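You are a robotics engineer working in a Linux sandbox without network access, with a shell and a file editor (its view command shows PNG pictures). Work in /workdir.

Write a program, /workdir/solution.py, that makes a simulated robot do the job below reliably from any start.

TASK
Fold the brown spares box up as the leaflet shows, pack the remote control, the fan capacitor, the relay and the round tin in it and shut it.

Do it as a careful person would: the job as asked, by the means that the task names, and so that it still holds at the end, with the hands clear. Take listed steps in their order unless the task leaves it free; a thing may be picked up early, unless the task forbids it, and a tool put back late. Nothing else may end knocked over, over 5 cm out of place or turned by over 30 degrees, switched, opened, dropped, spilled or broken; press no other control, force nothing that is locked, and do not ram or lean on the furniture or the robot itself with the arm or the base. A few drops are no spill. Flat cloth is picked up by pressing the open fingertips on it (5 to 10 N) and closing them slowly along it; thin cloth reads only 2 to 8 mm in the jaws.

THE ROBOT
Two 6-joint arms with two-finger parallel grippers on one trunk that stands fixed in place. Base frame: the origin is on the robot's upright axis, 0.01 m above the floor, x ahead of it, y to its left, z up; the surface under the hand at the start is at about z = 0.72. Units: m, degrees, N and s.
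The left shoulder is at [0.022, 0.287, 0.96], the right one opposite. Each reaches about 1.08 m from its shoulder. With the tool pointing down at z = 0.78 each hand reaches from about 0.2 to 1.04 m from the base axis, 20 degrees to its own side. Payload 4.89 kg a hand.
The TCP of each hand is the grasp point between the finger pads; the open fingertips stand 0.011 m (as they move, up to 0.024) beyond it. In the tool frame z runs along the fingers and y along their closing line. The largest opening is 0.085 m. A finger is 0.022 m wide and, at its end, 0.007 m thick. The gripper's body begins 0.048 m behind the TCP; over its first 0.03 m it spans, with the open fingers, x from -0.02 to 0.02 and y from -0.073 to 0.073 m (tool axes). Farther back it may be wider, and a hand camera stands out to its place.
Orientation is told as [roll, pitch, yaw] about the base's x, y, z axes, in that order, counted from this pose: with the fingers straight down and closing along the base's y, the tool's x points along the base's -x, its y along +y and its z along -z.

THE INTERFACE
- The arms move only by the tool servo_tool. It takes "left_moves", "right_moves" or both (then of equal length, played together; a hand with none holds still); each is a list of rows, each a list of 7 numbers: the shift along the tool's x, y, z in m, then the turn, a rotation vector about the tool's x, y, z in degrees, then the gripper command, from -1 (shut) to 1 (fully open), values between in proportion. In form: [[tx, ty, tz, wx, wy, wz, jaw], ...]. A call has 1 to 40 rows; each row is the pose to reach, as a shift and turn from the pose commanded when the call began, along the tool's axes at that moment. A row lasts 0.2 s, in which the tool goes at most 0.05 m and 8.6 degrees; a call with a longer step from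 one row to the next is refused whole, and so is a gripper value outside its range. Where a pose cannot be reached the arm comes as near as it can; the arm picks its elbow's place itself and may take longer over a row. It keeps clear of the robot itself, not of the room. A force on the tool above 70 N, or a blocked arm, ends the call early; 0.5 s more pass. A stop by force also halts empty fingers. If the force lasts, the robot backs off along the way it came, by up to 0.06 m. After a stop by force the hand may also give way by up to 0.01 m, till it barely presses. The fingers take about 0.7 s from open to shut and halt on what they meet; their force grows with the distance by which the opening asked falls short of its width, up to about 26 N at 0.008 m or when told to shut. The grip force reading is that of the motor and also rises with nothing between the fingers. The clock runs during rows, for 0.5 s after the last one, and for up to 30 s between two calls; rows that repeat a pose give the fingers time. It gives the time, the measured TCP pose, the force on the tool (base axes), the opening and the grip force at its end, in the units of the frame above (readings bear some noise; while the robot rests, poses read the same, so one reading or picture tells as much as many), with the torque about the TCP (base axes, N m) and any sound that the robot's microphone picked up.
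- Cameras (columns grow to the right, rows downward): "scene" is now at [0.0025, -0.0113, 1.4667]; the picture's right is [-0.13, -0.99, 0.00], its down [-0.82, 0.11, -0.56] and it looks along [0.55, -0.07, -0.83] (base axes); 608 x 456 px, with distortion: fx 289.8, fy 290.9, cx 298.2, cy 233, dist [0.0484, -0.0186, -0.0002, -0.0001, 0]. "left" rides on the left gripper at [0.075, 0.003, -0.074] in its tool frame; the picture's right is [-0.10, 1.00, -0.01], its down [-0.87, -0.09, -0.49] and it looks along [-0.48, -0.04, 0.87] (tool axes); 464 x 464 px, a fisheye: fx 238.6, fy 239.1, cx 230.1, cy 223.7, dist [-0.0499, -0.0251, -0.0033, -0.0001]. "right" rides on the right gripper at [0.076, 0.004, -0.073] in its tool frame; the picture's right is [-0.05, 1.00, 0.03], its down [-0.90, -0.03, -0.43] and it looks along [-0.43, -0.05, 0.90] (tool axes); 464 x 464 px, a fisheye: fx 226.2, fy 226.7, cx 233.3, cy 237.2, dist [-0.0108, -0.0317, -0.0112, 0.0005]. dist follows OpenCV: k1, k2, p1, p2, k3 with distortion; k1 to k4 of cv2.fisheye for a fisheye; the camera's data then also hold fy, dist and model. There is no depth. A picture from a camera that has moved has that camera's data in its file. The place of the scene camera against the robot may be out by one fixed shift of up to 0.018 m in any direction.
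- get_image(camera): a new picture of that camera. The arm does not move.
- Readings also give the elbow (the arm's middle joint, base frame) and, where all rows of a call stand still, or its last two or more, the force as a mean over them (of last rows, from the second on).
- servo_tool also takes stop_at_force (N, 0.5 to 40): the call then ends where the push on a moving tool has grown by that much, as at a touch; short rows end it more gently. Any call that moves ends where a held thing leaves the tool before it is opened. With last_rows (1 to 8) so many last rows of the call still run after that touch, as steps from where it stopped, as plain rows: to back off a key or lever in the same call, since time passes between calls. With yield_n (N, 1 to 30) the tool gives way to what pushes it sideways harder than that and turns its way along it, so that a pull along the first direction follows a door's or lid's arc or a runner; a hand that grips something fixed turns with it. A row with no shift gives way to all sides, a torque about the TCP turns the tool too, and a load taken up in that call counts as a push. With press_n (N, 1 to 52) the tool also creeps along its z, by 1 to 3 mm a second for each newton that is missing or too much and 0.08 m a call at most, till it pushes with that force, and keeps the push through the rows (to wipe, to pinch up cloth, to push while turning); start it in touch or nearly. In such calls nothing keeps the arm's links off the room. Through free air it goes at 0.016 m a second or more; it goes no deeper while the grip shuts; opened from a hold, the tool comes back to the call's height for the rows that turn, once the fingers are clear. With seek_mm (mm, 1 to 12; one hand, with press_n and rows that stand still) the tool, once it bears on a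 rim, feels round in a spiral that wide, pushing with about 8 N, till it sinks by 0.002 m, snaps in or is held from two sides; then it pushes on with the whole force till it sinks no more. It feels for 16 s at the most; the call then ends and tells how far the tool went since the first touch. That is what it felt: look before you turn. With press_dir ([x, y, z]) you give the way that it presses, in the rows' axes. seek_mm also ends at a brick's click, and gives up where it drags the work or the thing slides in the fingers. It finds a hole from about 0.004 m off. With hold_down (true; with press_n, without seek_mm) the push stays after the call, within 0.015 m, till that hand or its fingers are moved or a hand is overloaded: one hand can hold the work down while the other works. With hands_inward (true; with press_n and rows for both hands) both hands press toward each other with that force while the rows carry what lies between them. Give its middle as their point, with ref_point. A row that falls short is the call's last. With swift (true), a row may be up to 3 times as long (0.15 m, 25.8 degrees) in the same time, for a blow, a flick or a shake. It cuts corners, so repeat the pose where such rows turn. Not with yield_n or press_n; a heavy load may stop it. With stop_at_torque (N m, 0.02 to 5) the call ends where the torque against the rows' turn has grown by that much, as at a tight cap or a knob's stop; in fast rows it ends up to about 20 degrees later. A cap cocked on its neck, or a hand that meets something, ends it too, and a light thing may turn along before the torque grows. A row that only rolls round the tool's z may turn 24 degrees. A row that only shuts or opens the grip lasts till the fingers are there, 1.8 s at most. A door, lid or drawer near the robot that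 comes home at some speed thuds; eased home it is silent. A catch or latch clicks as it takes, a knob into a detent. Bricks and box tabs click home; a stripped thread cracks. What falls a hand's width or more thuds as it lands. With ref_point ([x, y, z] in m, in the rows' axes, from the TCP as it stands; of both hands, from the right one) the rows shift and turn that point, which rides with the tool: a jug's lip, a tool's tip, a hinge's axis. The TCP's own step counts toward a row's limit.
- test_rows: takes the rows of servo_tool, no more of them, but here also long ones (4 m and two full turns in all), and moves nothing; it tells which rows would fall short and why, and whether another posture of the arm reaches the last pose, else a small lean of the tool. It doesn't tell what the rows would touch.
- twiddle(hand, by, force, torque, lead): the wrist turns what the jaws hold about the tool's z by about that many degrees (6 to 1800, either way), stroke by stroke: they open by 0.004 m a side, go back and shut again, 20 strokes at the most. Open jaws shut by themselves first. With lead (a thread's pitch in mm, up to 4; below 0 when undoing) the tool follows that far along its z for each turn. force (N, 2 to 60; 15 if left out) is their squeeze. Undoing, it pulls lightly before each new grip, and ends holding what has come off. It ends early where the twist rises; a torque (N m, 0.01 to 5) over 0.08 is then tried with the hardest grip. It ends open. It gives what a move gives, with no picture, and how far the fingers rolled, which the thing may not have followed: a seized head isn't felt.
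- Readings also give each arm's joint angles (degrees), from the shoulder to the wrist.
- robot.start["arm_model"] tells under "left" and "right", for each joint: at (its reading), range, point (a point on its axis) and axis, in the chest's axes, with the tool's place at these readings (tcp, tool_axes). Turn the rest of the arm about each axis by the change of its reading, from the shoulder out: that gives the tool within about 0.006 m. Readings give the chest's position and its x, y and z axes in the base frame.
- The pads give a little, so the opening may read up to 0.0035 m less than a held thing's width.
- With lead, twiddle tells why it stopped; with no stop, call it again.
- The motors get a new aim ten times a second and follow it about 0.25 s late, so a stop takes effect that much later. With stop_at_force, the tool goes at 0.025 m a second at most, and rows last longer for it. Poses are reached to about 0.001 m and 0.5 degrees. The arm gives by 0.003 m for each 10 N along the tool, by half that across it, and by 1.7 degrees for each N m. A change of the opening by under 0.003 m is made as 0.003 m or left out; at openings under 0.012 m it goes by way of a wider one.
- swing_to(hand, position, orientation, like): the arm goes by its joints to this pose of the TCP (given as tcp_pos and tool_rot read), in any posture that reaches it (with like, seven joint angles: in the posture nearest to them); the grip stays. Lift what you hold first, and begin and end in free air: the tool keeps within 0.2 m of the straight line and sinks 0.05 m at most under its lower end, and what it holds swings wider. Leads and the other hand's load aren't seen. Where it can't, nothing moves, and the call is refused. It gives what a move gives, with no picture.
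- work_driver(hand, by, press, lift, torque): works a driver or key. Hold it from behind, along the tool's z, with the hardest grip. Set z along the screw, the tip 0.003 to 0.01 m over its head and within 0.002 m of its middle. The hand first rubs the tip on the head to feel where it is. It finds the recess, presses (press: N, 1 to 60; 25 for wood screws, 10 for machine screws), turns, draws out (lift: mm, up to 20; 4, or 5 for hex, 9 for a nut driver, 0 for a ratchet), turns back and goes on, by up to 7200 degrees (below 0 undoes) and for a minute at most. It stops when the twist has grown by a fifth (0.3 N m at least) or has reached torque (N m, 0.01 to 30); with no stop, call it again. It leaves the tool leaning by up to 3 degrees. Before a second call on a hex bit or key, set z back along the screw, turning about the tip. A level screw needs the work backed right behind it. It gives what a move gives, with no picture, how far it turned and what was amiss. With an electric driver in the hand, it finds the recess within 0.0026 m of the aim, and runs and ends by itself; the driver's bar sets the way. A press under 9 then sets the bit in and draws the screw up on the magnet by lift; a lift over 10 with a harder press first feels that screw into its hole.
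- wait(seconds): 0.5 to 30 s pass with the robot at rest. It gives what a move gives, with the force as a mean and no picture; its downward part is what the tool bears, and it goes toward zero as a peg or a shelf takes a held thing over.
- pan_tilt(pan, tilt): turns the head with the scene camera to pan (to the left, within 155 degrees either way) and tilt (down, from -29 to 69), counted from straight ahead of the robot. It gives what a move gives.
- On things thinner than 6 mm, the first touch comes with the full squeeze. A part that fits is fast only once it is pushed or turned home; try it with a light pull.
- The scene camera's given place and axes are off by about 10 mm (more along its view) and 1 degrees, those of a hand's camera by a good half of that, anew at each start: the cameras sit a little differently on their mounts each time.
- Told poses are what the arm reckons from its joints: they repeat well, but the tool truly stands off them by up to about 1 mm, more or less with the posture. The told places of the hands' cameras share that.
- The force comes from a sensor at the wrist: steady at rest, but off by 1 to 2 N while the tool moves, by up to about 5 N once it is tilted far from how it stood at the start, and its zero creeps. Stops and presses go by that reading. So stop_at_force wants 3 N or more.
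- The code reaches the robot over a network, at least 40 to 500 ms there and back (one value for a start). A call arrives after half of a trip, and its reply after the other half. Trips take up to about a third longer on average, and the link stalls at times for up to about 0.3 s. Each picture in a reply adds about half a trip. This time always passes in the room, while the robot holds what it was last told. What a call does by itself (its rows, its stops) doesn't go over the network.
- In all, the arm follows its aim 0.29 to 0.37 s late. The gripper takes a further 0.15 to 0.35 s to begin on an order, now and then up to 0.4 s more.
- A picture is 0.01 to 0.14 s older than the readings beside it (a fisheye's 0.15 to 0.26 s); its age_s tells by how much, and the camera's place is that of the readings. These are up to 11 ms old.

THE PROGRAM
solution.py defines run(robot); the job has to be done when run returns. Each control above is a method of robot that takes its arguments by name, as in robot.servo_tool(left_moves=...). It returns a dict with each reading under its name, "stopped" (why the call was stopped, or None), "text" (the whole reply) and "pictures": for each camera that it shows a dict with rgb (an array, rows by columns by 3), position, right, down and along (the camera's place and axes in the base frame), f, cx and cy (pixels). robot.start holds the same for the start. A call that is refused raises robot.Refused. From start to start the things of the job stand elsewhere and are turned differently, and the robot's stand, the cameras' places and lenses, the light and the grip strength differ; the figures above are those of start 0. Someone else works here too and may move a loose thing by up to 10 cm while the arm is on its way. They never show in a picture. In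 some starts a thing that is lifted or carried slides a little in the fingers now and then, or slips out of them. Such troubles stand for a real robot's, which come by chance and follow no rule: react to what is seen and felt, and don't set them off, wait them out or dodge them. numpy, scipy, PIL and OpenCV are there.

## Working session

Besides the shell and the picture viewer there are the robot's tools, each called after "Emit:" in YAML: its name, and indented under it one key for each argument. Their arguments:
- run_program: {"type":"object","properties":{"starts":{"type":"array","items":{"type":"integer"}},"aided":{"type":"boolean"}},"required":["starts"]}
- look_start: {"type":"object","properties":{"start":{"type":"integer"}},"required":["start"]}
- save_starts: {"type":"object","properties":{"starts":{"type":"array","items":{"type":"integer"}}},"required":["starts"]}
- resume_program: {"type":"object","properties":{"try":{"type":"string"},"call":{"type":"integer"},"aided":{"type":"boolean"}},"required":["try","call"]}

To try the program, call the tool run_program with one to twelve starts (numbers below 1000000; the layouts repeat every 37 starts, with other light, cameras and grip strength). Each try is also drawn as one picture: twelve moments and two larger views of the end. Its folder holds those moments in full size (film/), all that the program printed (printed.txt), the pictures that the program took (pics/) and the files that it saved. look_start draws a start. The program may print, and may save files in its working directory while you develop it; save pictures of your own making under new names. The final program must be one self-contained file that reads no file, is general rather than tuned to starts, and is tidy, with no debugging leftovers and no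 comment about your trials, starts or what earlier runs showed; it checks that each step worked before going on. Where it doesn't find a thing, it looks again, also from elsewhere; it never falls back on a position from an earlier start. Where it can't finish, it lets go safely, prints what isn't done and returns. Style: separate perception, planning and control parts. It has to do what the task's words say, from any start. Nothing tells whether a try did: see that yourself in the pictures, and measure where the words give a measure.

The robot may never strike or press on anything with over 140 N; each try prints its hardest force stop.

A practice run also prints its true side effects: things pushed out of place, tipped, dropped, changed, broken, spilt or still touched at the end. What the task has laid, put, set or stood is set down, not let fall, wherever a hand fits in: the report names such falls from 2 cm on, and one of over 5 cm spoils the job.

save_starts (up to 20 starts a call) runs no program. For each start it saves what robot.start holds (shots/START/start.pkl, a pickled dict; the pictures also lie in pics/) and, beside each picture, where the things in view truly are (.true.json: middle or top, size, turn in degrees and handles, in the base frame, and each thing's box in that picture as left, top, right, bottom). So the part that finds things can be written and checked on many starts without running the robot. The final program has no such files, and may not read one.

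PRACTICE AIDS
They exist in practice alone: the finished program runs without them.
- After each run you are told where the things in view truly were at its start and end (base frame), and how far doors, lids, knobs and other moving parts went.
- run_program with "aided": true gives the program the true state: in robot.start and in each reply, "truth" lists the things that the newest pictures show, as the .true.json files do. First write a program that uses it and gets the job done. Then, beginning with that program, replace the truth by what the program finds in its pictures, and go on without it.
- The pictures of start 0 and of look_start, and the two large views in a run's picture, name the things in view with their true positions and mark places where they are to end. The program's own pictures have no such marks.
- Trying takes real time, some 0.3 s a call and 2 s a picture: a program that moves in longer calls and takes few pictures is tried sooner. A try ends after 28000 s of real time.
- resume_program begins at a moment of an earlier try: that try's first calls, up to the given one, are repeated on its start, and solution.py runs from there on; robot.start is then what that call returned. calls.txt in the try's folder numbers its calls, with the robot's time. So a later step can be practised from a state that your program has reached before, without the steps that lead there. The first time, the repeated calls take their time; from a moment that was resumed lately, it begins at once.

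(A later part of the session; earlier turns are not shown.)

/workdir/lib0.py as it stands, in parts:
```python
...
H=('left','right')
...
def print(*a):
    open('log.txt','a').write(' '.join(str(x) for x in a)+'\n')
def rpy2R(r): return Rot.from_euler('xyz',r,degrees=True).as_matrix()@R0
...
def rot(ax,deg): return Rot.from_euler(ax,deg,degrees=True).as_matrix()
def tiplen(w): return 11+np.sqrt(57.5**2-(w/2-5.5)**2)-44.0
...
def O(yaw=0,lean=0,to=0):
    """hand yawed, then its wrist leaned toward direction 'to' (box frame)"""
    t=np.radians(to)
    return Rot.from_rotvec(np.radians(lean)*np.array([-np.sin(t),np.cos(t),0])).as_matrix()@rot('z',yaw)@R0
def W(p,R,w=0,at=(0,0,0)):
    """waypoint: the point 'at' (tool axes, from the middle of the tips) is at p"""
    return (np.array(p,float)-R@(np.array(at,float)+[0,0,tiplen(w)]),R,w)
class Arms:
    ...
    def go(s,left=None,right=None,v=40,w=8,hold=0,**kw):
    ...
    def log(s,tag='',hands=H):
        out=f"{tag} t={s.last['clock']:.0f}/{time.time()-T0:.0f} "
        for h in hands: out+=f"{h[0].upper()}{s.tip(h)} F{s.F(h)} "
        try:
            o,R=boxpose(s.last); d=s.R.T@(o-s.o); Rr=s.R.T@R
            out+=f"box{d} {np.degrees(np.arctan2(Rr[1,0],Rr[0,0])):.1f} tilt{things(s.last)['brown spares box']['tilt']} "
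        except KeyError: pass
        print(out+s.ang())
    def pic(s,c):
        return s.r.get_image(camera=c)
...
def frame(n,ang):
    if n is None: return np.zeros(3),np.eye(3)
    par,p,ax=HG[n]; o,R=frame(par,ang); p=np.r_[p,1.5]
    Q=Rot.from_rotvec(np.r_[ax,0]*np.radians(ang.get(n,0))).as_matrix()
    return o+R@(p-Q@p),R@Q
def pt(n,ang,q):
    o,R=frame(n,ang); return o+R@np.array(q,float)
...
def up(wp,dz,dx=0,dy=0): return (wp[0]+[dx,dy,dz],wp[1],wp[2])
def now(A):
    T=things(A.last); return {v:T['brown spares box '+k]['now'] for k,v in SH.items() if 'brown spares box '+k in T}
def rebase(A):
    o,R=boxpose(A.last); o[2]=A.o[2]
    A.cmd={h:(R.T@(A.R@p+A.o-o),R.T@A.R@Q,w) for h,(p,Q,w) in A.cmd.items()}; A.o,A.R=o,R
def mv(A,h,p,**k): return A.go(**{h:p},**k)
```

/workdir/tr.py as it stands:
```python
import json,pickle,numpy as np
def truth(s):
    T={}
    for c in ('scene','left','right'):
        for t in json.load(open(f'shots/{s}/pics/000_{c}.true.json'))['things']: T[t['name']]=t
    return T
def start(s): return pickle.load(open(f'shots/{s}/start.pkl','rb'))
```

View /workdir/v/m.png

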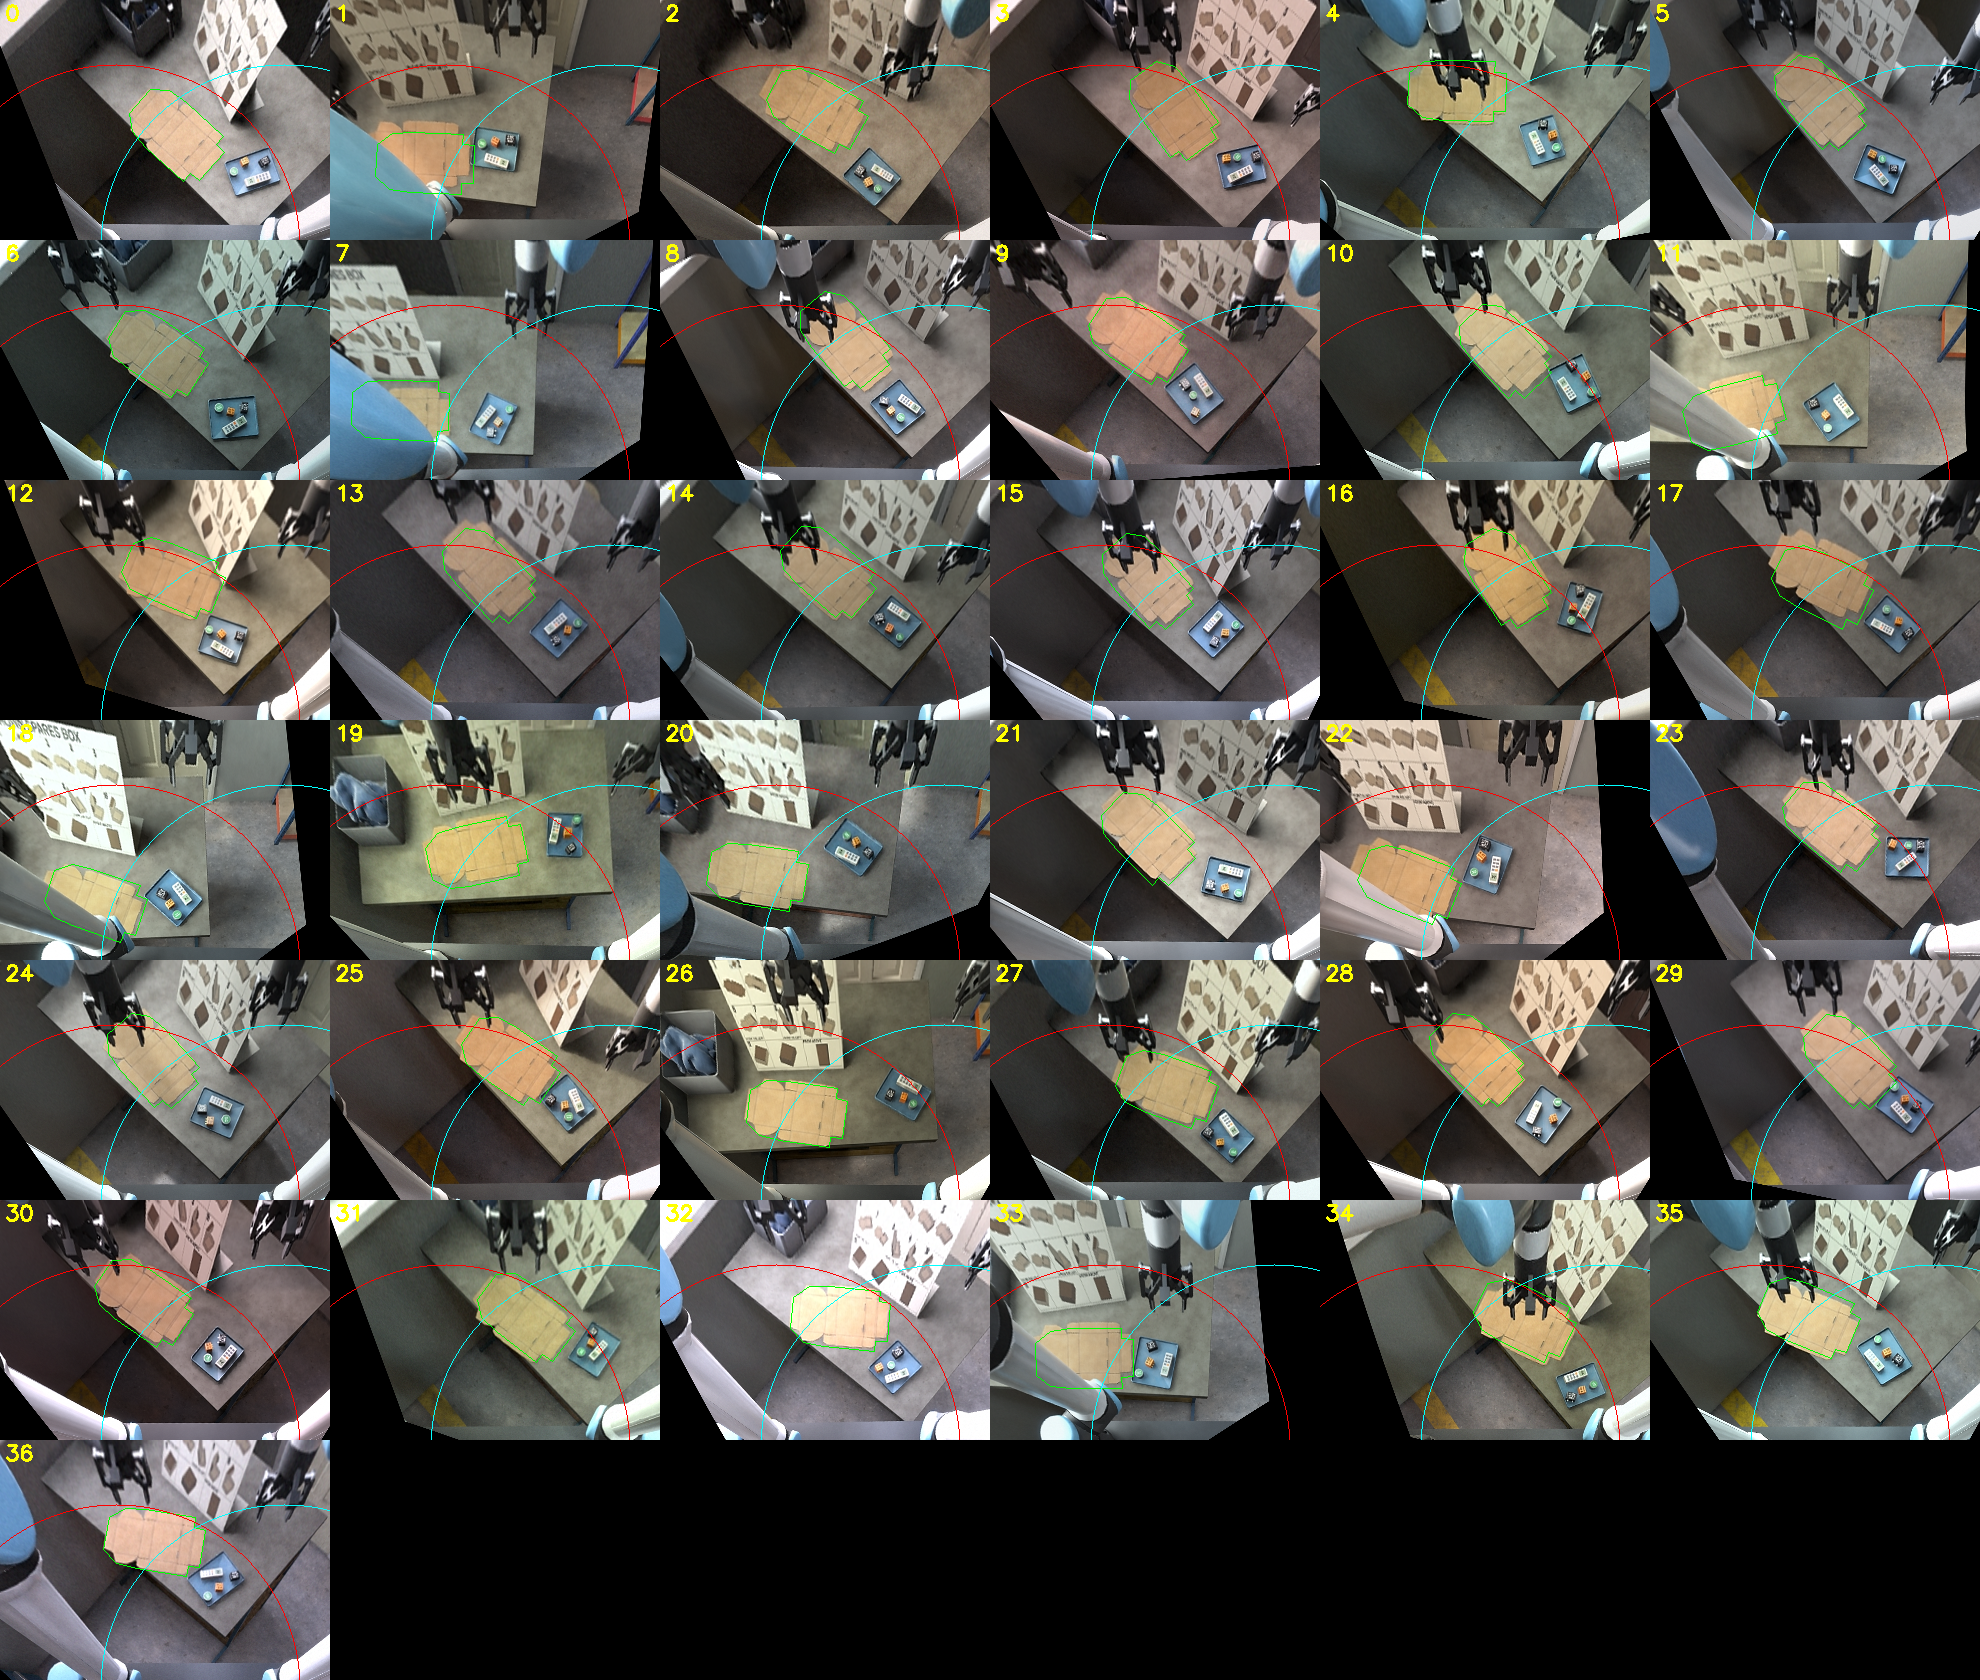

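```bash
cd /workdir && python3 -c "
from tr import *
s=start(0)
for h in ('left','right'):
    m=s['arm_model'][h]
    for k,v in m.items():
        if k=='joints':
            for j in v: print(j)
        else: print(k,v)
print([k for k in s])
print(s['text'][-1500:])
for i in range(0,37,3):
    s=start(i); print(i,s['left_joint angles'],s['right_joint angles'],s['left_tcp_pos'],s['right_tcp_pos'],s['chest position'])
"; cat runs/016_start6/calls.txt | tail -5; ls runs/016_start6 runs/016_start6/film
```

```text
at [15.9, 18.17, 0.0, 81.18, 99.36, 89.99, 15.87]
range [[-170.0, 170.0], [-95.0, 112.0], [0.0, 0.0], [2.0, 164.0], [-66.0, 273.0], [-170.0, 170.0], [-175.0, 175.0]]
point [[0.06, 0.42, 0.0], [0.0222, 0.2873, 0.0], [0.0222, 0.2873, 0.0], [0.1855, 0.377, 0.4038], [0.5575, 0.271, 0.3401], [0.5227, 0.1488, 0.3401], [0.6189, 0.1214, 0.2402]]
axis [[0.0, 0.0, -1.0], [0.274, 0.9617, 0.0], [0.0, 0.0, 0.0], [0.274, 0.9617, 0.0], [-0.274, -0.9617, 0.0], [0.9617, -0.274, 0.0001], [-0.0001, 0.0002, 1.0]]
slides [False, False, False, False, False, False, False]
tcp [0.6189, 0.1214, 0.0981]
tool_axes [[-1.0, 0.0006, -0.0001], [0.0006, 1.0, -0.0002], [0.0001, -0.0002, -1.0]]
at [-9.28, 5.72, 0.0, 98.2, 103.99, 90.0, -9.26]
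range [[-170.0, 170.0], [-95.0, 112.0], [0.0, 0.0], [2.0, 164.0], [-66.0, 273.0], [-170.0, 170.0], [-175.0, 175.0]]
point [[0.06, -0.42, 0.0], [0.0823, -0.2838, 0.0], [0.0823, -0.2838, 0.0], [0.1029, -0.4199, 0.4229], [0.4784, -0.4813, 0.3286], [0.4989, -0.3559, 0.3286], [0.5977, -0.3721, 0.2287]]
axis [[0.0, 0.0, 1.0], [0.1613, 0.9869, 0.0], [0.0, 0.0, 0.0], [0.1613, 0.9869, 0.0], [-0.1613, -0.9869, 0.0], [-0.9869, 0.1613, -0.0012], [0.0012, -0.0001, -1.0]]
slides [False, False, False, False, False, False, False]
tcp [0.5979, -0.3721, 0.0866]
tool_axes [[-1.0, 0.0004, -0.0012], [0.0004, 1.0, -0.0001], [0.0012, -0.0001, -1.0]]
['stopped', 'text', 'clock', 'left_tcp_pos', 'left_tool_rot', 'left_ft_force', 'left_torque', 'left_grip_width', 'left_finger_force', 'left_joint angles', 'left_elbow', 'right_tcp_pos', 'right_tool_rot', 'right_ft_force', 'right_torque', 'right_grip_width', 'right_finger_force', 'right_joint angles', 'right_elbow', 'chest position', 'chest axes', 'head pan, tilt', 'pictures', 'arm_model']
clock: 0.0
left_tcp_pos: [0.619, 0.1212, 1.0581]
left_tool_rot: [0.0, 0.0, -0.1]
left_ft_force: [0.0, 0.0, 0.0]
left_torque: [0.0, 0.0, 0.0]
left_grip_width: 0.085
left_finger_force: 0.1
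left_joint angles: [15.9, 18.2, 0.0, 81.2, 99.4, 90.0, 15.9]
left_elbow: [0.1861, 0.377, 1.364]
right_tcp_pos: [0.5978, -0.3725, 1.0466]
right_tool_rot: [0.0, -0.1, -0.1]
right_ft_force: [0.0, 0.0, 0.0]
right_torque: [0.0, 0.0, 0.0]
right_grip_width: 0.085
right_finger_force: 0.0
right_joint angles: [-9.3, 5.7, 0.0, 98.2, 104.0, 90.0, -9.3]
right_elbow: [0.1031, -0.4201, 1.3829]
chest position: [0.0001, -0.0001, 0.9599]
chest axes: [[1.0, -0.0005, 0.0], [0.0005, 1.0, 0.0], [0.0, 0.0, 1.0]]
head pan, tilt: [-7.2, 56.2]
0 [15.9, 18.2, 0.0, 81.2, 99.4, 90.0, 15.9] [-9.3, 5.7, 0.0, 98.2, 104.0, 90.0, -9.3] [0.619, 0.1212, 1.0581] [0.5978, -0.3725, 1.0466] [0.0001, -0.0001, 0.9599]
3 [19.4, 11.3, 0.0, 90.5, 101.8, 90.0, 19.4] [-12.4, -9.5, 0.0, 122.6, 113.2, 90.0, -12.3] [0.5507, 0.1053, 1.0541] [0.4699, -0.3726, 0.9831] [-0.0001, 0.0001, 0.96]
6 [-1.6, 14.1, 0.0, 96.8, 110.8, 90.1, -1.6] [-1.3, 15.6, 0.0, 96.3, 111.8, 90.0, -1.3] [0.633, 0.3024, 0.9907] [0.6407, -0.2994, 0.981] [-0.0001, 0.0, 0.96]
9 [-12.3, 3.6, 0.0, 102.4, 106.0, 90.0, -12.4] [13.0, 7.3, 0.0, 105.0, 112.2, 90.0, 13.0] [0.5807, 0.3961, 1.0341] [0.5332, -0.1733, 0.9909] [-0.0001, 0.0001, 0.9598]
12 [8.8, 12.5, 0.0, 93.4, 105.8, 90.0, 8.8] [-5.9, 15.5, 0.0, 97.2, 112.6, 90.0, -5.9] [0.6018, 0.2011, 1.0259] [0.6458, -0.3455, 0.9768] [-0.0001, 0.0002, 0.9601]
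15 [14.0, 7.8, 0.0, 102.7, 110.6, 90.0, 14.0] [6.3, 10.8, 0.0, 103.8, 114.5, 89.9, 6.3] [0.5374, 0.1635, 1.0018] [0.5782, -0.2276, 0.972] [-0.0001, -0.0001, 0.96]
18 [-32.3, -4.2, 0.0, 114.4, 110.1, 90.0, -32.3] [31.3, 24.5, 0.0, 72.9, 97.4, 90.0, 31.3] [0.5004, 0.5399, 1.0066] [0.5589, 0.0398, 1.0542] [-0.0001, 0.0002, 0.9598]
21 [15.0, 7.3, 0.0, 98.1, 105.4, 90.0, 15.0] [1.5, 13.2, 0.0, 98.0, 111.3, 90.3, 1.3] [0.5393, 0.1528, 1.0351] [0.6194, -0.273, 0.9904] [-0.0001, -0.0, 0.96]
24 [6.8, 10.1, 0.0, 102.1, 112.2, 90.0, 6.8] [5.5, 19.3, 0.0, 92.3, 111.6, 90.0, 5.5] [0.5779, 0.2235, 0.9883] [0.6493, -0.2291, 0.9747] [-0.0, -0.0001, 0.9599]
27 [13.2, 9.0, 0.0, 107.2, 116.2, 90.0, 13.2] [2.6, -3.1, 0.0, 115.2, 112.1, 90.0, 2.8] [0.5338, 0.1705, 0.965] [0.4934, -0.2659, 0.9949] [0.0, 0.0, 0.96]
30 [-2.3, 5.3, 0.0, 102.7, 108.1, 89.9, -2.2] [7.7, 17.4, 0.0, 89.6, 107.0, 90.0, 7.7] [0.5778, 0.306, 1.0202] [0.6383, -0.2065, 1.0088] [-0.0001, -0.0, 0.9598]
33 [-49.9, -8.6, 0.0, 109.7, 101.1, 90.0, -49.8] [39.3, 21.9, 0.0, 84.6, 106.5, 90.0, 39.3] [0.4338, 0.656, 1.0625] [0.4667, 0.0855, 1.0013] [0.0, 0.0, 0.9598]
36 [5.8, 19.6, 0.0, 90.5, 110.2, 90.0, 5.7] [5.1, 13.8, 0.0, 99.4, 113.1, 90.0, 5.2] [0.6545, 0.2255, 0.9835] [0.6075, -0.2363, 0.9768] [-0.0002, -0.0002, 0.96]
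49 132.5 s wait
50 135.0 s servo_tool
51 137.6 s servo_tool
52 140.1 s servo_tool
53 155.7 s wait
runs/016_start6:
calls.txt
film
film.png
log.txt
printed.txt
solution.py

runs/016_start6/film:
00_56s.png
01_62s.png
02_67s.png
03_72s.png
04_78s.png
05_84s.png
06_84s.png
07_97s.png
08_132s.png
09_140s.png
10_156s.png
11_156s.png
```

View /workdir/runs/016_start6/film.png

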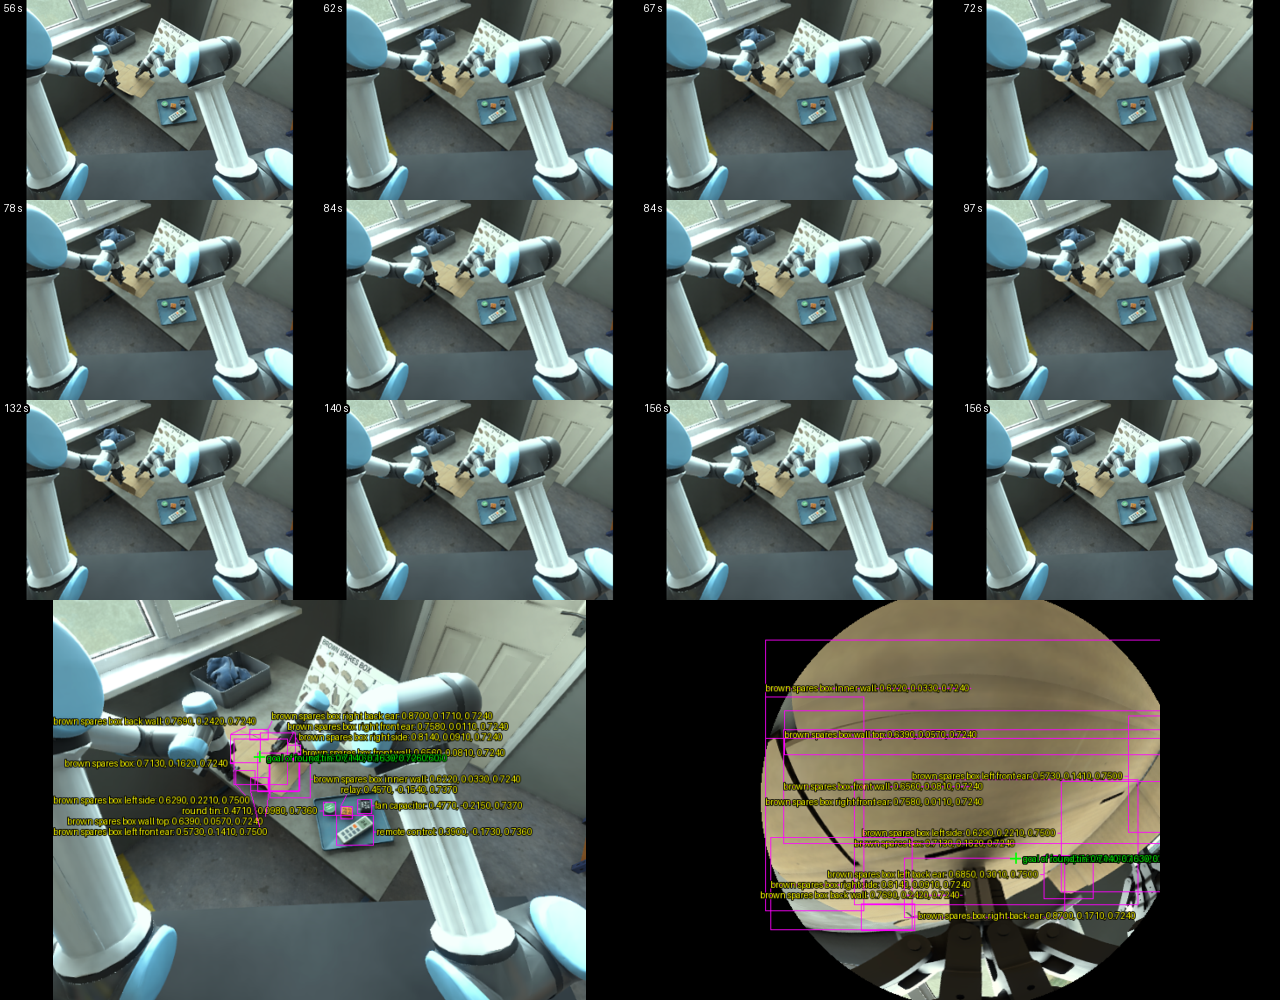

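```bash
cd /workdir && cat > lib1.py <<'E'
def mir(P,sx=1,sy=1): return np.array(P,float)[::int(sx*sy)]*[sx,sy]
def rect(x,y0,y1): return np.array([[-x,y0],[x,y0],[x,y1],[-x,y1]],float)
EAR=[(98.9,68.1),(148.7,68.1),(148.7,108),(138.7,127),(98.9,127)]
WING=[(92,128),(112,132),(122,139),(132,155),(139,174),(139,229),(92,247)]
SIDE=[(96.5,-68.1),(149.7,-68.1),(149.7,68.1),(96.5,68.1)]
POLY={None:rect(96.5,-71.5,71.5),'RS':mir(SIDE),'LS':mir(SIDE,-1),'RBE':mir(EAR),'LBE':mir(EAR,-1),'RFE':mir(EAR,1,-1),'LFE':mir(EAR,-1,-1),
'FW':rect(98,-124.6,-71.5),'WT':rect(94,-131.3,-124.6),'IW':rect(94,-183,-131.3),'BW':rect(98,71.5,124.6),'LID':rect(92,124.6,257.9),'RW':mir(WING),'LW':mir(WING,-1),
'FL':mir([(-90,257.9),(90,257.9),(78,302),(-78,302)])}
def outside(n,xy):
    P=POLY[n]; E=np.roll(P,-1,0)-P; N=np.c_[E[:,1],-E[:,0]]/np.linalg.norm(E,axis=1)[:,None]
    return (xy@N.T-(P*N).sum(1)).max(-1)
def seg(a,b,r,n): return np.c_[np.linspace(a,b,n),np.full(n,r)]
def balls(w):
    t=tiplen(w); ze=t-44.5; y=w/2; f=1-w/85; S=[]
    for x in (-1,1):
        for yy in (y+0.5,y+6): S.append(seg((x*10.5,yy,t-.5),(x*10.5,yy,t-37),.5,14))
        S.append(seg((x*13.5,y+7.7,ze),(x*13.5,13.2,-77.5),6,7))
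        S.append(seg((x*7,y+25.7,ze-6.5),(x*7,62-7*f,-87+24*f),6.5,6))
    S=np.vstack(S)
    return np.vstack([S,S*[1,-1,1,1],seg((0,0,-100),(0,0,-270),40,7),seg((81,-8,-84),(81,8,-84),24,2),[(55,0,-105,18)]])
def touch(n,ang,q,Rh,w=0,side=-1):
    """hand just touching panel n (outer face: side=-1), tip over the panel's point q"""
    o,R=frame(n,ang); B=balls(w); P=(B[:,:3]-[0,0,tiplen(w)])@(R.T@Rh).T+[q[0],q[1],0]
    m=outside(n,P[:,:2])<B[:,3]
    z=1.5+side*(1.5+(B[m,3]-side*P[m,2]).max())
    return W(o+R@np.array([q[0],q[1],z]),Rh,w)
def ik(h,p,R):
    s=1 if h=='left' else -1; B=np.array([60,s*420,960.]); z=R[:,2]; C=p-242*z; d=C-B
    rho=np.hypot(d[0],d[1]); hd=np.arctan2(d[1],d[0])+s*np.arcsin(min(1,134/rho))
    u=np.array([np.cos(hd),np.sin(hd),0]); n=-s*np.array([-u[1],u[0],0]); a=s*np.cross(n,z); a/=np.linalg.norm(a)
    W2=C-100*a; W1=W2-134*n; r,zz=(W1-B)@u,(W1-B)[2]; D=np.hypot(r,zz)
    el=np.arctan2(zz,r)+np.arccos(np.clip((425**2+D*D-392**2)/(850*D),-1,1))
    E=B+425*(np.cos(el)*u+[0,0,np.sin(el)])
    q4=np.degrees(np.arccos(np.clip((D*D-425**2-392**2)/(2*425*392),-1,1))); q2=90-np.degrees(el)
    q=[-s*np.degrees(hd),q2,0,q4,q2+q4+np.degrees(np.arctan2(a[2],a@u)),np.degrees(np.arccos(n@z)),s*np.degrees(np.arctan2(np.cross(a,R[:,0])@z,-a@R[:,0]))]
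    S=np.vstack([seg(W2-25*a,C,42,4),seg(W1-20*n,W2,42,5),seg(W1+7*n,E+7*n,42,10),seg(E,E+150*n,62,3),seg(E+138*n,B+138*n,58,8)])
    return 817-D,np.array(q),S
def body(A,h,wp):
    p,R,w=wp; m,q,S=ik(h,A.o+A.R@p,A.R@R); B=balls(w)
    return m,q,np.vstack([np.c_[B[:,:3]@R.T+p,B[:,3]],np.c_[(S[:,:3]-A.o)@A.R,S[:,3]]])
def gap(S,T): return (np.linalg.norm(S[:,None,:3]-T[None,:,:3],axis=2)-S[:,None,3]-T[None,:,3]).min()
def pgap(S,ang):
    out={}
    for n in POLY:
        o,R=frame(n,ang); P=(S[:,:3]-o)@R
        out[n]=(np.hypot(np.maximum(outside(n,P[:,:2]),0),P[:,2]-1.5)-1.5-S[:,3]).min()
    return out
def chk(A,l=None,r=None,ang=None):
    b=[body(A,h,wp or A.cmd[h]) for h,wp in zip(H,(l,r))]
    s=f'reach {b[0][0]:.0f} {b[1][0]:.0f} q7 {b[0][1][6]:.0f} {b[1][1][6]:.0f} gap {gap(b[0][2],b[1][2]):.0f}'
    if ang is not None:
        for h,x in zip(H,b): s+=' '+h[0]+':'+','.join(f'{k}{v:.0f}' for k,v in pgap(x[2],ang).items() if v<6)
    return s
E
cat > t1.py <<'E'
import builtins
exec(open('lib0.py').read()+open('lib1.py').read()); print=builtins.print
from tr import *
for i in (0,18,33):
    s=start(i)
    for h in H: print(ik(h,np.array(s[h+'_tcp_pos'])*1000,rpy2R(s[h+'_tool_rot']))[:2],s[h+'_joint angles'])
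E
python3 t1.py; sed -n '/^def run/,$p' runs/014_start6/solution.py; ./L 3 250; sed -n '/^def run/,$p' runs/016_start6/solution.py; ./L 1 250
```

```text
(np.float64(196.05698935472572), array([15.9, 18.2,  0. , 81.1, 99.3, 90. , 15.8])) [15.9, 18.2, 0.0, 81.2, 99.4, 90.0, 15.9]
(np.float64(281.81168783638736), array([ -9.3,   5.7,   0. ,  98.3, 104. ,  90. ,  -9.2])) [-9.3, 5.7, 0.0, 98.2, 104.0, 90.0, -9.3]
(np.float64(373.83094507199235), array([-32.3,  -4.3,   0. , 114.4, 110.2,  90. , -32.3])) [-32.3, -4.2, 0.0, 114.4, 110.1, 90.0, -32.3]
(np.float64(159.45060804826096), array([31.3, 24.5,  0. , 72.9, 97.4, 90. , 31.3])) [31.3, 24.5, 0.0, 72.9, 97.4, 90.0, 31.3]
(np.float64(345.9446334842576), array([-49.9,  -8.6,   0. , 109.7, 101.1,  90. , -49.9])) [-49.9, -8.6, 0.0, 109.7, 101.1, 90.0, -49.8]
(np.float64(211.79197459553336), array([ 39.3,  21.9,   0. ,  84.5, 106.4,  90. ,  39.3])) [39.3, 21.9, 0.0, 84.6, 106.5, 90.0, 39.3]
def run(robot):
    A=Arms(robot); A.log('start')
    LS=lambda:things(A.last)['brown spares box left side']['now']
    at=(-11,0,0)
    for lean,z0,r,step,top,kw in ((0,-1.2,46,4,12,{}),(0,-1.2,46,2,12,{}),(0,-1.2,48,4,12,{}),(0,-1.2,48,1,12,{}),(0,-1.2,48,6,12,{}),(0,-1.2,46,4,24,{}),(0,-1.2,46,4,48,{}),(0,-1.2,46,2,48,{})):
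        rebase(A)
        print(lean,z0,r,step,top)
        LH=O(0,lean,0)
        A.go(W((-155,0,3),LH,at=at))
        A.go([W((-153,0,z0),LH,at=at),W((-96.5-r,0,z0),LH,at=at)],v=1.5,hold=1); A.log('edge')
        def wp(a):
            t=np.radians(a)
            return W((-96.5-r*np.cos(t)+z0*np.sin(t),0,z0*np.cos(t)+r*np.sin(t)),LH,at=at)
        A.go([wp(a) for a in range(step,top+1,step)],**kw); A.log('arc')
        A.go(W((-165,0,A.tip('left')[2]+5),LH,at=at)); A.log('released',('left',))
        if LS()>10: break
runs/014_start6
start t=8/10 L[-168.    -0.8    4.3] F[-0.2 -0.3  0.5] R[ 49.9 -30.3   7.7] F[-3.8 -5.5 25.3] box[0. 0. 0.] 0.0 tilt0 
0 -1.2 46 4 12
edge t=12/18 L[-158.5    0.2   -1.3] F[-13.7   1.9   1.7] R[ 52.5 -30.1   7.9] F[ 2.  -3.8 24.1] box[2.3 0.1 0. ] -0.1 tilt0 
arc t=14/22 L[-157.5    0.2    6.5] F[-11.    2.1  -1.2] R[ 52.9 -30.1   7.9] F[ 2.9 -3.4 23.4] box[ 2.4 -0.   0. ] 0.0 tilt0 LS=8.3
released t=15/23 L[-176.3    0.3   11.4] F[ 0.9 -0.4 -0.5] box[2.6 0.1 0. ] -0.1 tilt0 
0 -1.2 46 2 12
edge t=19/31 L[-159.2    0.4   -1.3] F[-16.2   2.2   2.8] R[ 51.4 -29.9   7.8] F[ 4.5 -4.3 23.4] box[1.9 0.3 0. ] 0.0 tilt0 
arc t=21/35 L[-158.2    0.8    6.2] F[-14.4   2.1  -1.2] R[ 51.7 -29.8   7.8] F[ 4.7 -4.2 23.2] box[1.9 0.3 0. ] 0.0 tilt0 LS=8.2
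released t=22/37 L[-175.9   -0.    11.2] F[ 0.3 -0.4 -0.4] box[1.9 0.3 0. ] 0.0 tilt0 
0 -1.2 48 4 12
edge t=26/44 L[-160.8   -0.    -1.1] F[-14.9  -0.4   2.4] R[ 49.9 -30.1   7.8] F[ 5.5 -3.4 23.2] box[0.2 0.4 0. ] -0.4 tilt0 
arc t=27/47 L[-159.8    0.3    6.9] F[-14.1   1.4  -1. ] R[ 50.1 -30.1   7.8] F[ 5.5 -3.4 23.1] box[0.4 0.5 0. ] -0.4 tilt0 LS=8.9
released t=28/48 L[-176.1   -0.5   11.6] F[-0.1 -0.1  0.1] box[0.4 0.5 0. ] -0.4 tilt0 
0 -1.2 48 1 12
edge t=32/55 L[-160.7   -0.1   -1.5] F[-15.2   0.    2.6] R[ 50.  -30.2   7.8] F[ 5.9 -2.8 23. ] box[0. 0. 0.] 0.0 tilt0 
arc t=35/61 L[-160.     0.1    6.4] F[-15.    2.2  -0.9] R[ 50.1 -30.1   7.8] F[ 5.9 -3.  23.3] box[0.2 0.1 0. ] 0.1 tilt0 LS=8.6
released t=36/63 L[-175.8   -0.5   11. ] F[-0.1 -0.1  0.6] box[0.2 0.1 0. ] 0.1 tilt0 
0 -1.2 48 6 12
edge t=40/70 L[-160.8   -0.1   -1.1] F[-16.2  -0.8   5.4] R[ 49.9 -30.3   7.9] F[ 5.6 -1.8 22.8] box[0.2 0.1 0. ] -0.1 tilt0 
arc t=41/73 L[-159.7    0.4    7.2] F[-14.1   2.   -1.2] R[ 50.  -30.2   7.9] F[ 5.8 -2.2 23.3] box[0.6 0.2 0. ] -0.3 tilt0 LS=8.8
released t=42/74 L[-176.    -0.3   11.6] F[0.5 0.2 0.2] box[0.6 0.2 0. ] -0.3 tilt0 
0 -1.2 46 4 24
edge t=46/81 L[-159.8    0.4   -1.5] F[-19.1   3.7   4.7] R[ 50.  -30.2   7.7] F[ 7.1 -2.7 22.7] box[0.7 0.  0. ] -0.5 tilt0 
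arc t=48/85 L[-156.6    0.4   16.4] F[-17.9   2.4   1.4] R[ 50.3 -30.3   7.8] F[ 8.  -2.4 22.4] box[1.3 0.2 0. ] -0.2 tilt0 LS=19.8
released t=49/86 L[-176.    -0.3   21.7] F[-0.1 -0.1 -0.3] box[1.5 0.3 0. ] -0.4 tilt0 LS=3.3
0 -1.2 46 4 48
edge t=53/93 L[-160.5    0.4   -2.5] F[-19.7   2.7   2.4] R[ 49.3 -30.3   7.8] F[ 8.2 -3.  22.7] box[ 0.3 -0.   0. ] -0.0 tilt0 LS=2.0
arc t=56/99 L[-141.1    0.1   34.2] F[-7.9  0.2  3.7] R[ 49.8 -30.6   7.8] F[ 8.8 -3.7 22.4] box[1.4 0.  0. ] -0.1 tilt0 LS=50.6
released t=57/101 L[-175.9    0.2   38.9] F[ 0.4 -0.4 -0.1] box[1.4 0.  0. ] -0.1 tilt0 LS=21.4
def run(robot):
    A=Arms(robot); A.log('start')
    h='left';n='LS';sg=-1;y=0;Rh=O(0);at=(-11,0,0)
    mv(A,h,W((-152,y,10),Rh,at=at))
    mv(A,h,[W(pt(n,{n:a},(sg*149,y,0))-[0,0,16],Rh,at=at) for a in range(30,70,6)])
    for a,t in ((128,0),(128,0),(128,0),(128,3),(128,10),(128,30),(128,0)):
        mv(A,h,[push(n,{n:b},(sg*136,y,0),Rh) for b in (90,100,110,120,a)],v=12,hold=1); A.log('to%d'%a,(h,))
        if t: A.last=robot.wait(seconds=t); A.log('wait',('left',))
        mv(A,h,[W((-96,y,36),Rh,at=at),W((-135,y,30),Rh,at=at)],v=8,hold=1); A.log('rel',(h,))
    for k in range(1):
        A.last=robot.wait(seconds=15); A.log('wait',('left',))
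runs/016_start6
start t=57/1 L[-177.2   -0.5   38.9] F[ 0.4 -0.4 -0.1] R[ 48.2 -30.6   7.7] F[ 8.5 -3.8 23.1] box[0. 0. 0.] 0.0 tilt0 LS=21.4
to128 t=62/9 L[-85.2  -0.5  34. ] F[-2.7  1.1  0.7] box[0. 0. 0.] 0.0 tilt0 LS=126.6
rel t=65/14 L[-146.    -0.4   30.1] F[-0.  -0.3 -0.3] box[0. 0. 0.] 0.0 tilt0 LS=64.1
to128 t=67/17 L[-84.7  -0.3  34.2] F[-2.4 -0.7  2.2] box[0. 0. 0.] 0.0 tilt0 LS=127.1
rel t=70/22 L[-146.2    0.3   30.5] F[ 0.1 -0.3  0. ] box[-0.2 -0.1  0. ] -0.1 tilt0 LS=67.6
to128 t=72/26 L[-84.7  -0.1  33.9] F[-2.4  0.6  1.6] box[-0.2 -0.1  0. ] -0.1 tilt0 LS=127.5
rel t=75/30 L[-145.6   -0.3   30.5] F[ 0.1 -0.2 -0.1] box[-0.2 -0.1  0. ] -0.1 tilt0 LS=69.9
to128 t=78/34 L[-85.   -0.2  33.8] F[-2.3 -0.5  0.6] box[-0.3  0.   0. ] -0.0 tilt0 LS=127.1
wait t=81/40 L[-85.   -0.1  33.9] F[-2.3 -1.   0.4] box[-0.6  0.1  0. ] -0.3 tilt0 LS=127.2
rel t=84/44 L[-146.2   -0.1   30.5] F[ 1.  -0.3  0.2] box[-0.8  0.4  0. ] -0.2 tilt0 LS=74.0
to128 t=86/48 L[-84.9  -0.3  34.4] F[-3.2  0.6  1. ] box[-1.   0.3  0. ] -0.2 tilt0 LS=127.4
wait t=97/62 L[-84.9  -0.4  34.4] F[-2.7  0.5  1.3] box[-1.1  0.2  0. ] -0.1 tilt0 LS=127.5
rel t=99/66 L[-146.3   -0.3   30.6] F[ 0.4 -0.2 -0.1] box[-1.1  0.2  0. ] -0.1 tilt0 LS=75.5
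to128 t=102/69 L[-84.8  -0.4  34.3] F[-3.   0.2  1. ] box[-1.1  0.2  0. ] -0.1 tilt0 LS=127.5
wait t=132/108 L[-84.8  -0.4  34.3] F[-3.1  0.1  0.7] box[-1.4  0.2  0. ] 0.0 tilt0 LS=127.7
rel t=135/111 L[-146.3    0.1   30.5] F[ 0.3 -0.3  0. ] box[-1.4  0.2  0. ] 0.0 tilt0 LS=75.7
to128 t=138/115 L[-85.1  -0.6  34.2] F[-2.4 -0.4  1.3] box[-1.4  0.2  0. ] 0.0 tilt0 LS=127.8
rel t=140/119 L[-146.4   -0.5   30.2] F[ 0.4 -0.1  0.1] box[-1.4  0.2  0. ] 0.0 tilt0 LS=75.7
wait t=156/141 L[-146.4   -0.5   30.2] F[ 0.5 -0.4 -0.1] box[-1.4  0.2  0. ] 0.0 tilt0 LS=75.7
```

```bash
cd /workdir && cat >> lib1.py <<'E'
def glide(A,h,a,b,n=12):
    s=1 if h=='left' else -1
    q7=lambda p,R:ik(h,A.o+A.R@p,A.R@R)[1][6]
    q0,q1=q7(*a[:2]),q7(*b[:2]); rv=Rot.align_vectors([b[1][:,2]],[a[1][:,2]])[0].as_rotvec(); out=[]
    for f in np.arange(1,n+1)/n:
        p=a[0]*(1-f)+b[0]*f; R=Rot.from_rotvec(rv*f).as_matrix()@a[1]
        out.append((p,R@rot('z',s*(q0*(1-f)+q1*f-q7(p,R))),b[2]))
    return out
def hop(A,left=None,right=None,z=110):
    P={}
    for h,b in zip(H,(left,right)):
        if b is None: continue
        a=A.cmd[h]; a1=up(a,max(0,z-a[0][2])); b1=up(b,max(0,z-b[0][2]))
        P[h]=[a1]+glide(A,h,a1,b1)+[b]
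    g=min(gap(*[body(A,h,P[h][i] if h in P else A.cmd[h])[2] for h in H]) for i in range(14))
    print('  hop gap %.0f'%g,chk(A,left,right,now(A)))
    A.go(**P)
def hold(A,h,xy,Rh,other=None,z=110):
    b=touch(None,{},xy,Rh,side=1); o=H[1-H.index(h)]
    hop(A,**{h:up(b,5),o:other},z=z)
    mv(A,h,up(b,-10),v=2,hold=1); A.log('hold')
def wait(A,t): A.last=A.r.wait(seconds=t)
def lift(A,h,hinge,d,L,Rh,r=7,z0=-1.2,top=48):
    """edge lift: hinge point, outward direction d, length L"""
    d=np.r_[d,0.]; hinge=np.r_[hinge,0.]; at=(-11*np.sign(Rh[:,0]@d),0,0); ez=np.array([0,0,1.])
    f=lambda rr,a,z=z0:W(hinge+d*(rr*np.cos(np.radians(a))-z*np.sin(np.radians(a)))+ez*(z*np.cos(np.radians(a))+rr*np.sin(np.radians(a))),Rh,at=at)
    hop(A,**{h:f(L+7,0,4)})
    mv(A,h,[f(L+3,0),f(L-r,0)],v=1.5,hold=1); A.log('edge')
    mv(A,h,[f(L-r,a) for a in range(4,top//2+1,4)]); A.log('arc')
    mv(A,h,[f(L-r,a) for a in range(top//2+4,top+1,4)]); A.log('arc')
    return f
def sweep(A,h,n,ang,q,Rh,a,t=0,back=50):
    f=lambda x:touch(n,{**ang,n:x},q,Rh)
    print('  sweep',chk(A,**{h[0]:f(a[-1])},ang={**ang,n:a[-1]}))
    mv(A,h,[f(x) for x in a],v=10,hold=1); A.log('to%d'%a[-1])
    if t: wait(A,t)
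    if back: mv(A,h,[f(x) for x in np.arange(a[-1]-10,back-1,-10)],v=15,hold=1); A.log('rel')
def side(A,h,sg,y,Rh):
    n='LS' if sg<0 else 'RS'
    lift(A,h,(sg*96.5,y),(sg,0),53,Rh)
    at=(-11*np.sign(Rh[0,0]*sg),0,0)
    mv(A,h,[W((sg*156,y,38),Rh,at=at),W((sg*154,y,8),Rh,at=at)],v=15); A.log('rel'); rebase(A)
    side2(A,h,sg,y,Rh)
def side2(A,h,sg,y,Rh):
    n='LS' if sg<0 else 'RS';at=(-11*np.sign(Rh[0,0]*sg),0,0)
    mv(A,h,[W((sg*152,y,8),Rh,at=at)]+[W(pt(n,{n:a},(sg*149,y,0))-[0,0,16],Rh,at=at) for a in range(30,80,6)])
    sweep(A,h,n,{},(sg*138,y),Rh,range(90,141,10),6)
E
cat lib0.py lib1.py > solution.py; cat >> solution.py <<'E'
def run(robot):
    A=Arms(robot); A.log('start')
    side2(A,'left',-1,0,O(0))
    hold(A,'right',(20,-45),O(-90,50,-90)); rebase(A)
    side(A,'left',1,20,O(0,10,180)); rebase(A)
    mv(A,'right',up(A.cmd['right'],60))
    hold(A,'left',(0,45),O(-30,25,150),W((130,-110,90),O(-90,25,-90))); rebase(A)
    A.pic('right'); A.pic('left'); A.pic('right'); wait(A,.5)
    for n,sx in (('RFE',1),('LFE',-1)):
        Rh=O(-90,25,-90); ang=now(A); q=(sx*122,-110)
        hop(A,right=touch(n,{**ang,n:-15},q,Rh))
        sweep(A,'right',n,ang,q,Rh,range(0,91,10),0,0)
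        sweep(A,'right',n,ang,q,Rh,range(100,141,10),6,60)
    mv(A,'right',up(A.cmd['right'],80)); A.pic('right')
E
```

```text
(no output)
```

Emit:
resume_program:
  try: "014_start6"
  call: 33
  aided: true

```text
start 6: the program ran to its end; ended at 155 s after 36 calls; force stops 1, the hardest at 72 N; side effects: none; picture: runs/018_start6/film.png
truly, at the start (base frame, m): brown spares box middle [0.706, 0.164, 0.724], turned -34.0 degrees; remote control middle [0.39, -0.173, 0.736], turned -148.0 degrees; brown spares box inside top [0.707, 0.166, 0.726], turned -34.0 degrees; fan capacitor middle [0.477, -0.215, 0.737], turned -2.0 degrees; relay middle [0.457, -0.154, 0.737], turned -102.0 degrees; round tin middle [0.471, -0.098, 0.736], turned -61.0 degrees; brown spares box left back ear middle [0.658, 0.314, 0.724], turned to 0.0 degrees (shut 90.0, open 0.0); brown spares box left side middle [0.603, 0.233, 0.724], turned to -0.0 degrees (shut 90.0, open 0.0); brown spares box left lid wing middle [0.722, 0.388, 0.724], turned to 0.0 degrees (shut 90.0, open 0.0); brown spares box back wall middle [0.761, 0.246, 0.724], turned to -0.0 degrees (shut 90.0, open 0.0); brown spares box left front ear middle [0.549, 0.152, 0.724], turned to -0.0 degrees (shut 90.0, open 0.0); brown spares box lid middle [0.813, 0.323, 0.724], turned to -0.0 degrees (shut 90.0, open 0.0); brown spares box front wall middle [0.651, 0.083, 0.724], turned to -0.0 degrees (shut 90.0, open 0.0); blue picking tray middle [0.433, -0.169, 0.729], turned -174.0 degrees; brown spares box wall top middle [0.634, 0.058, 0.724], turned to -0.0 degrees (shut 90.0, open 0.0); brown spares box lid flap middle [0.862, 0.396, 0.724], turned to 0.0 degrees (shut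 90.0, open 0.0)
truly, at the end (base frame, m): brown spares box middle [0.705, 0.167, 0.724], turned -36.0 degrees; remote control middle [0.39, -0.173, 0.736], turned -148.0 degrees; brown spares box inside top [0.706, 0.168, 0.726], turned -36.0 degrees; fan capacitor middle [0.477, -0.215, 0.737], turned -2.0 degrees; relay middle [0.457, -0.154, 0.737], turned -102.0 degrees; round tin middle [0.471, -0.098, 0.736], turned -61.0 degrees; brown spares box right side middle [0.805, 0.095, 0.724], turned to -0.0 degrees (shut 90.0, open 0.0); brown spares box right back ear middle [0.862, 0.174, 0.724], turned to 0.0 degrees (shut 90.0, open 0.0); brown spares box right front ear middle [0.747, 0.016, 0.724], turned to 0.0 degrees (shut 90.0, open 0.0); brown spares box right lid wing middle [0.91, 0.259, 0.724], turned to 0.0 degrees (shut 90.0, open 0.0); box leaflet middle [0.947, -0.179, 0.855], turned -147.0 degrees; brown spares box back wall middle [0.763, 0.247, 0.724], turned to -0.0 degrees (shut 90.0, open 0.0); brown spares box front wall middle [0.647, 0.088, 0.724], turned to 0.0 degrees (shut 90.0, open 0.0); brown spares box wall top middle [0.63, 0.063, 0.724], turned to -0.0 degrees (shut 90.0, open 0.0); brown spares box lid middle [0.817, 0.322, 0.724], turned to 0.0 degrees (shut 90.0, open 0.0); brown spares box inner wall middle [0.613, 0.04, 0.724], turned to -0.0 degrees (shut 90.0, open 0.0)
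truly, parts that move: brown spares box left back ear turns from 90 (shut) to 0 (open) degrees: 0 at the start, -7.8 to 0 on the way, -0.8 at the end; brown spares box left side turns from 90 (shut) to 0 (open) degrees: -0 at the start, -0 to 138.4 on the way, 80.8 at the end; brown spares box left lid wing turns from 90 (shut) to 0 (open) degrees: 0 at the start, 0 to 0 on the way, 0 at the end; brown spares box back wall turns from 90 (shut) to 0 (open) degrees: -0 at the start, -0 to -0 on the way, -0 at the end; brown spares box left front ear turns from 90 (shut) to 0 (open) degrees: -0 at the start, -7.8 to -0 on the way, -0.8 at the end; brown spares box lid turns from 90 (shut) to 0 (open) degrees: -0 at the start, -0 to -0 on the way, 0 at the end; brown spares box front wall turns from 90 (shut) to 0 (open) degrees: -0 at the start, -0 to -0 on the way, 0 at the end; brown spares box wall top turns from 90 (shut) to 0 (open) degrees: -0 at the start, -0 to -0 on the way, -0 at the end
```

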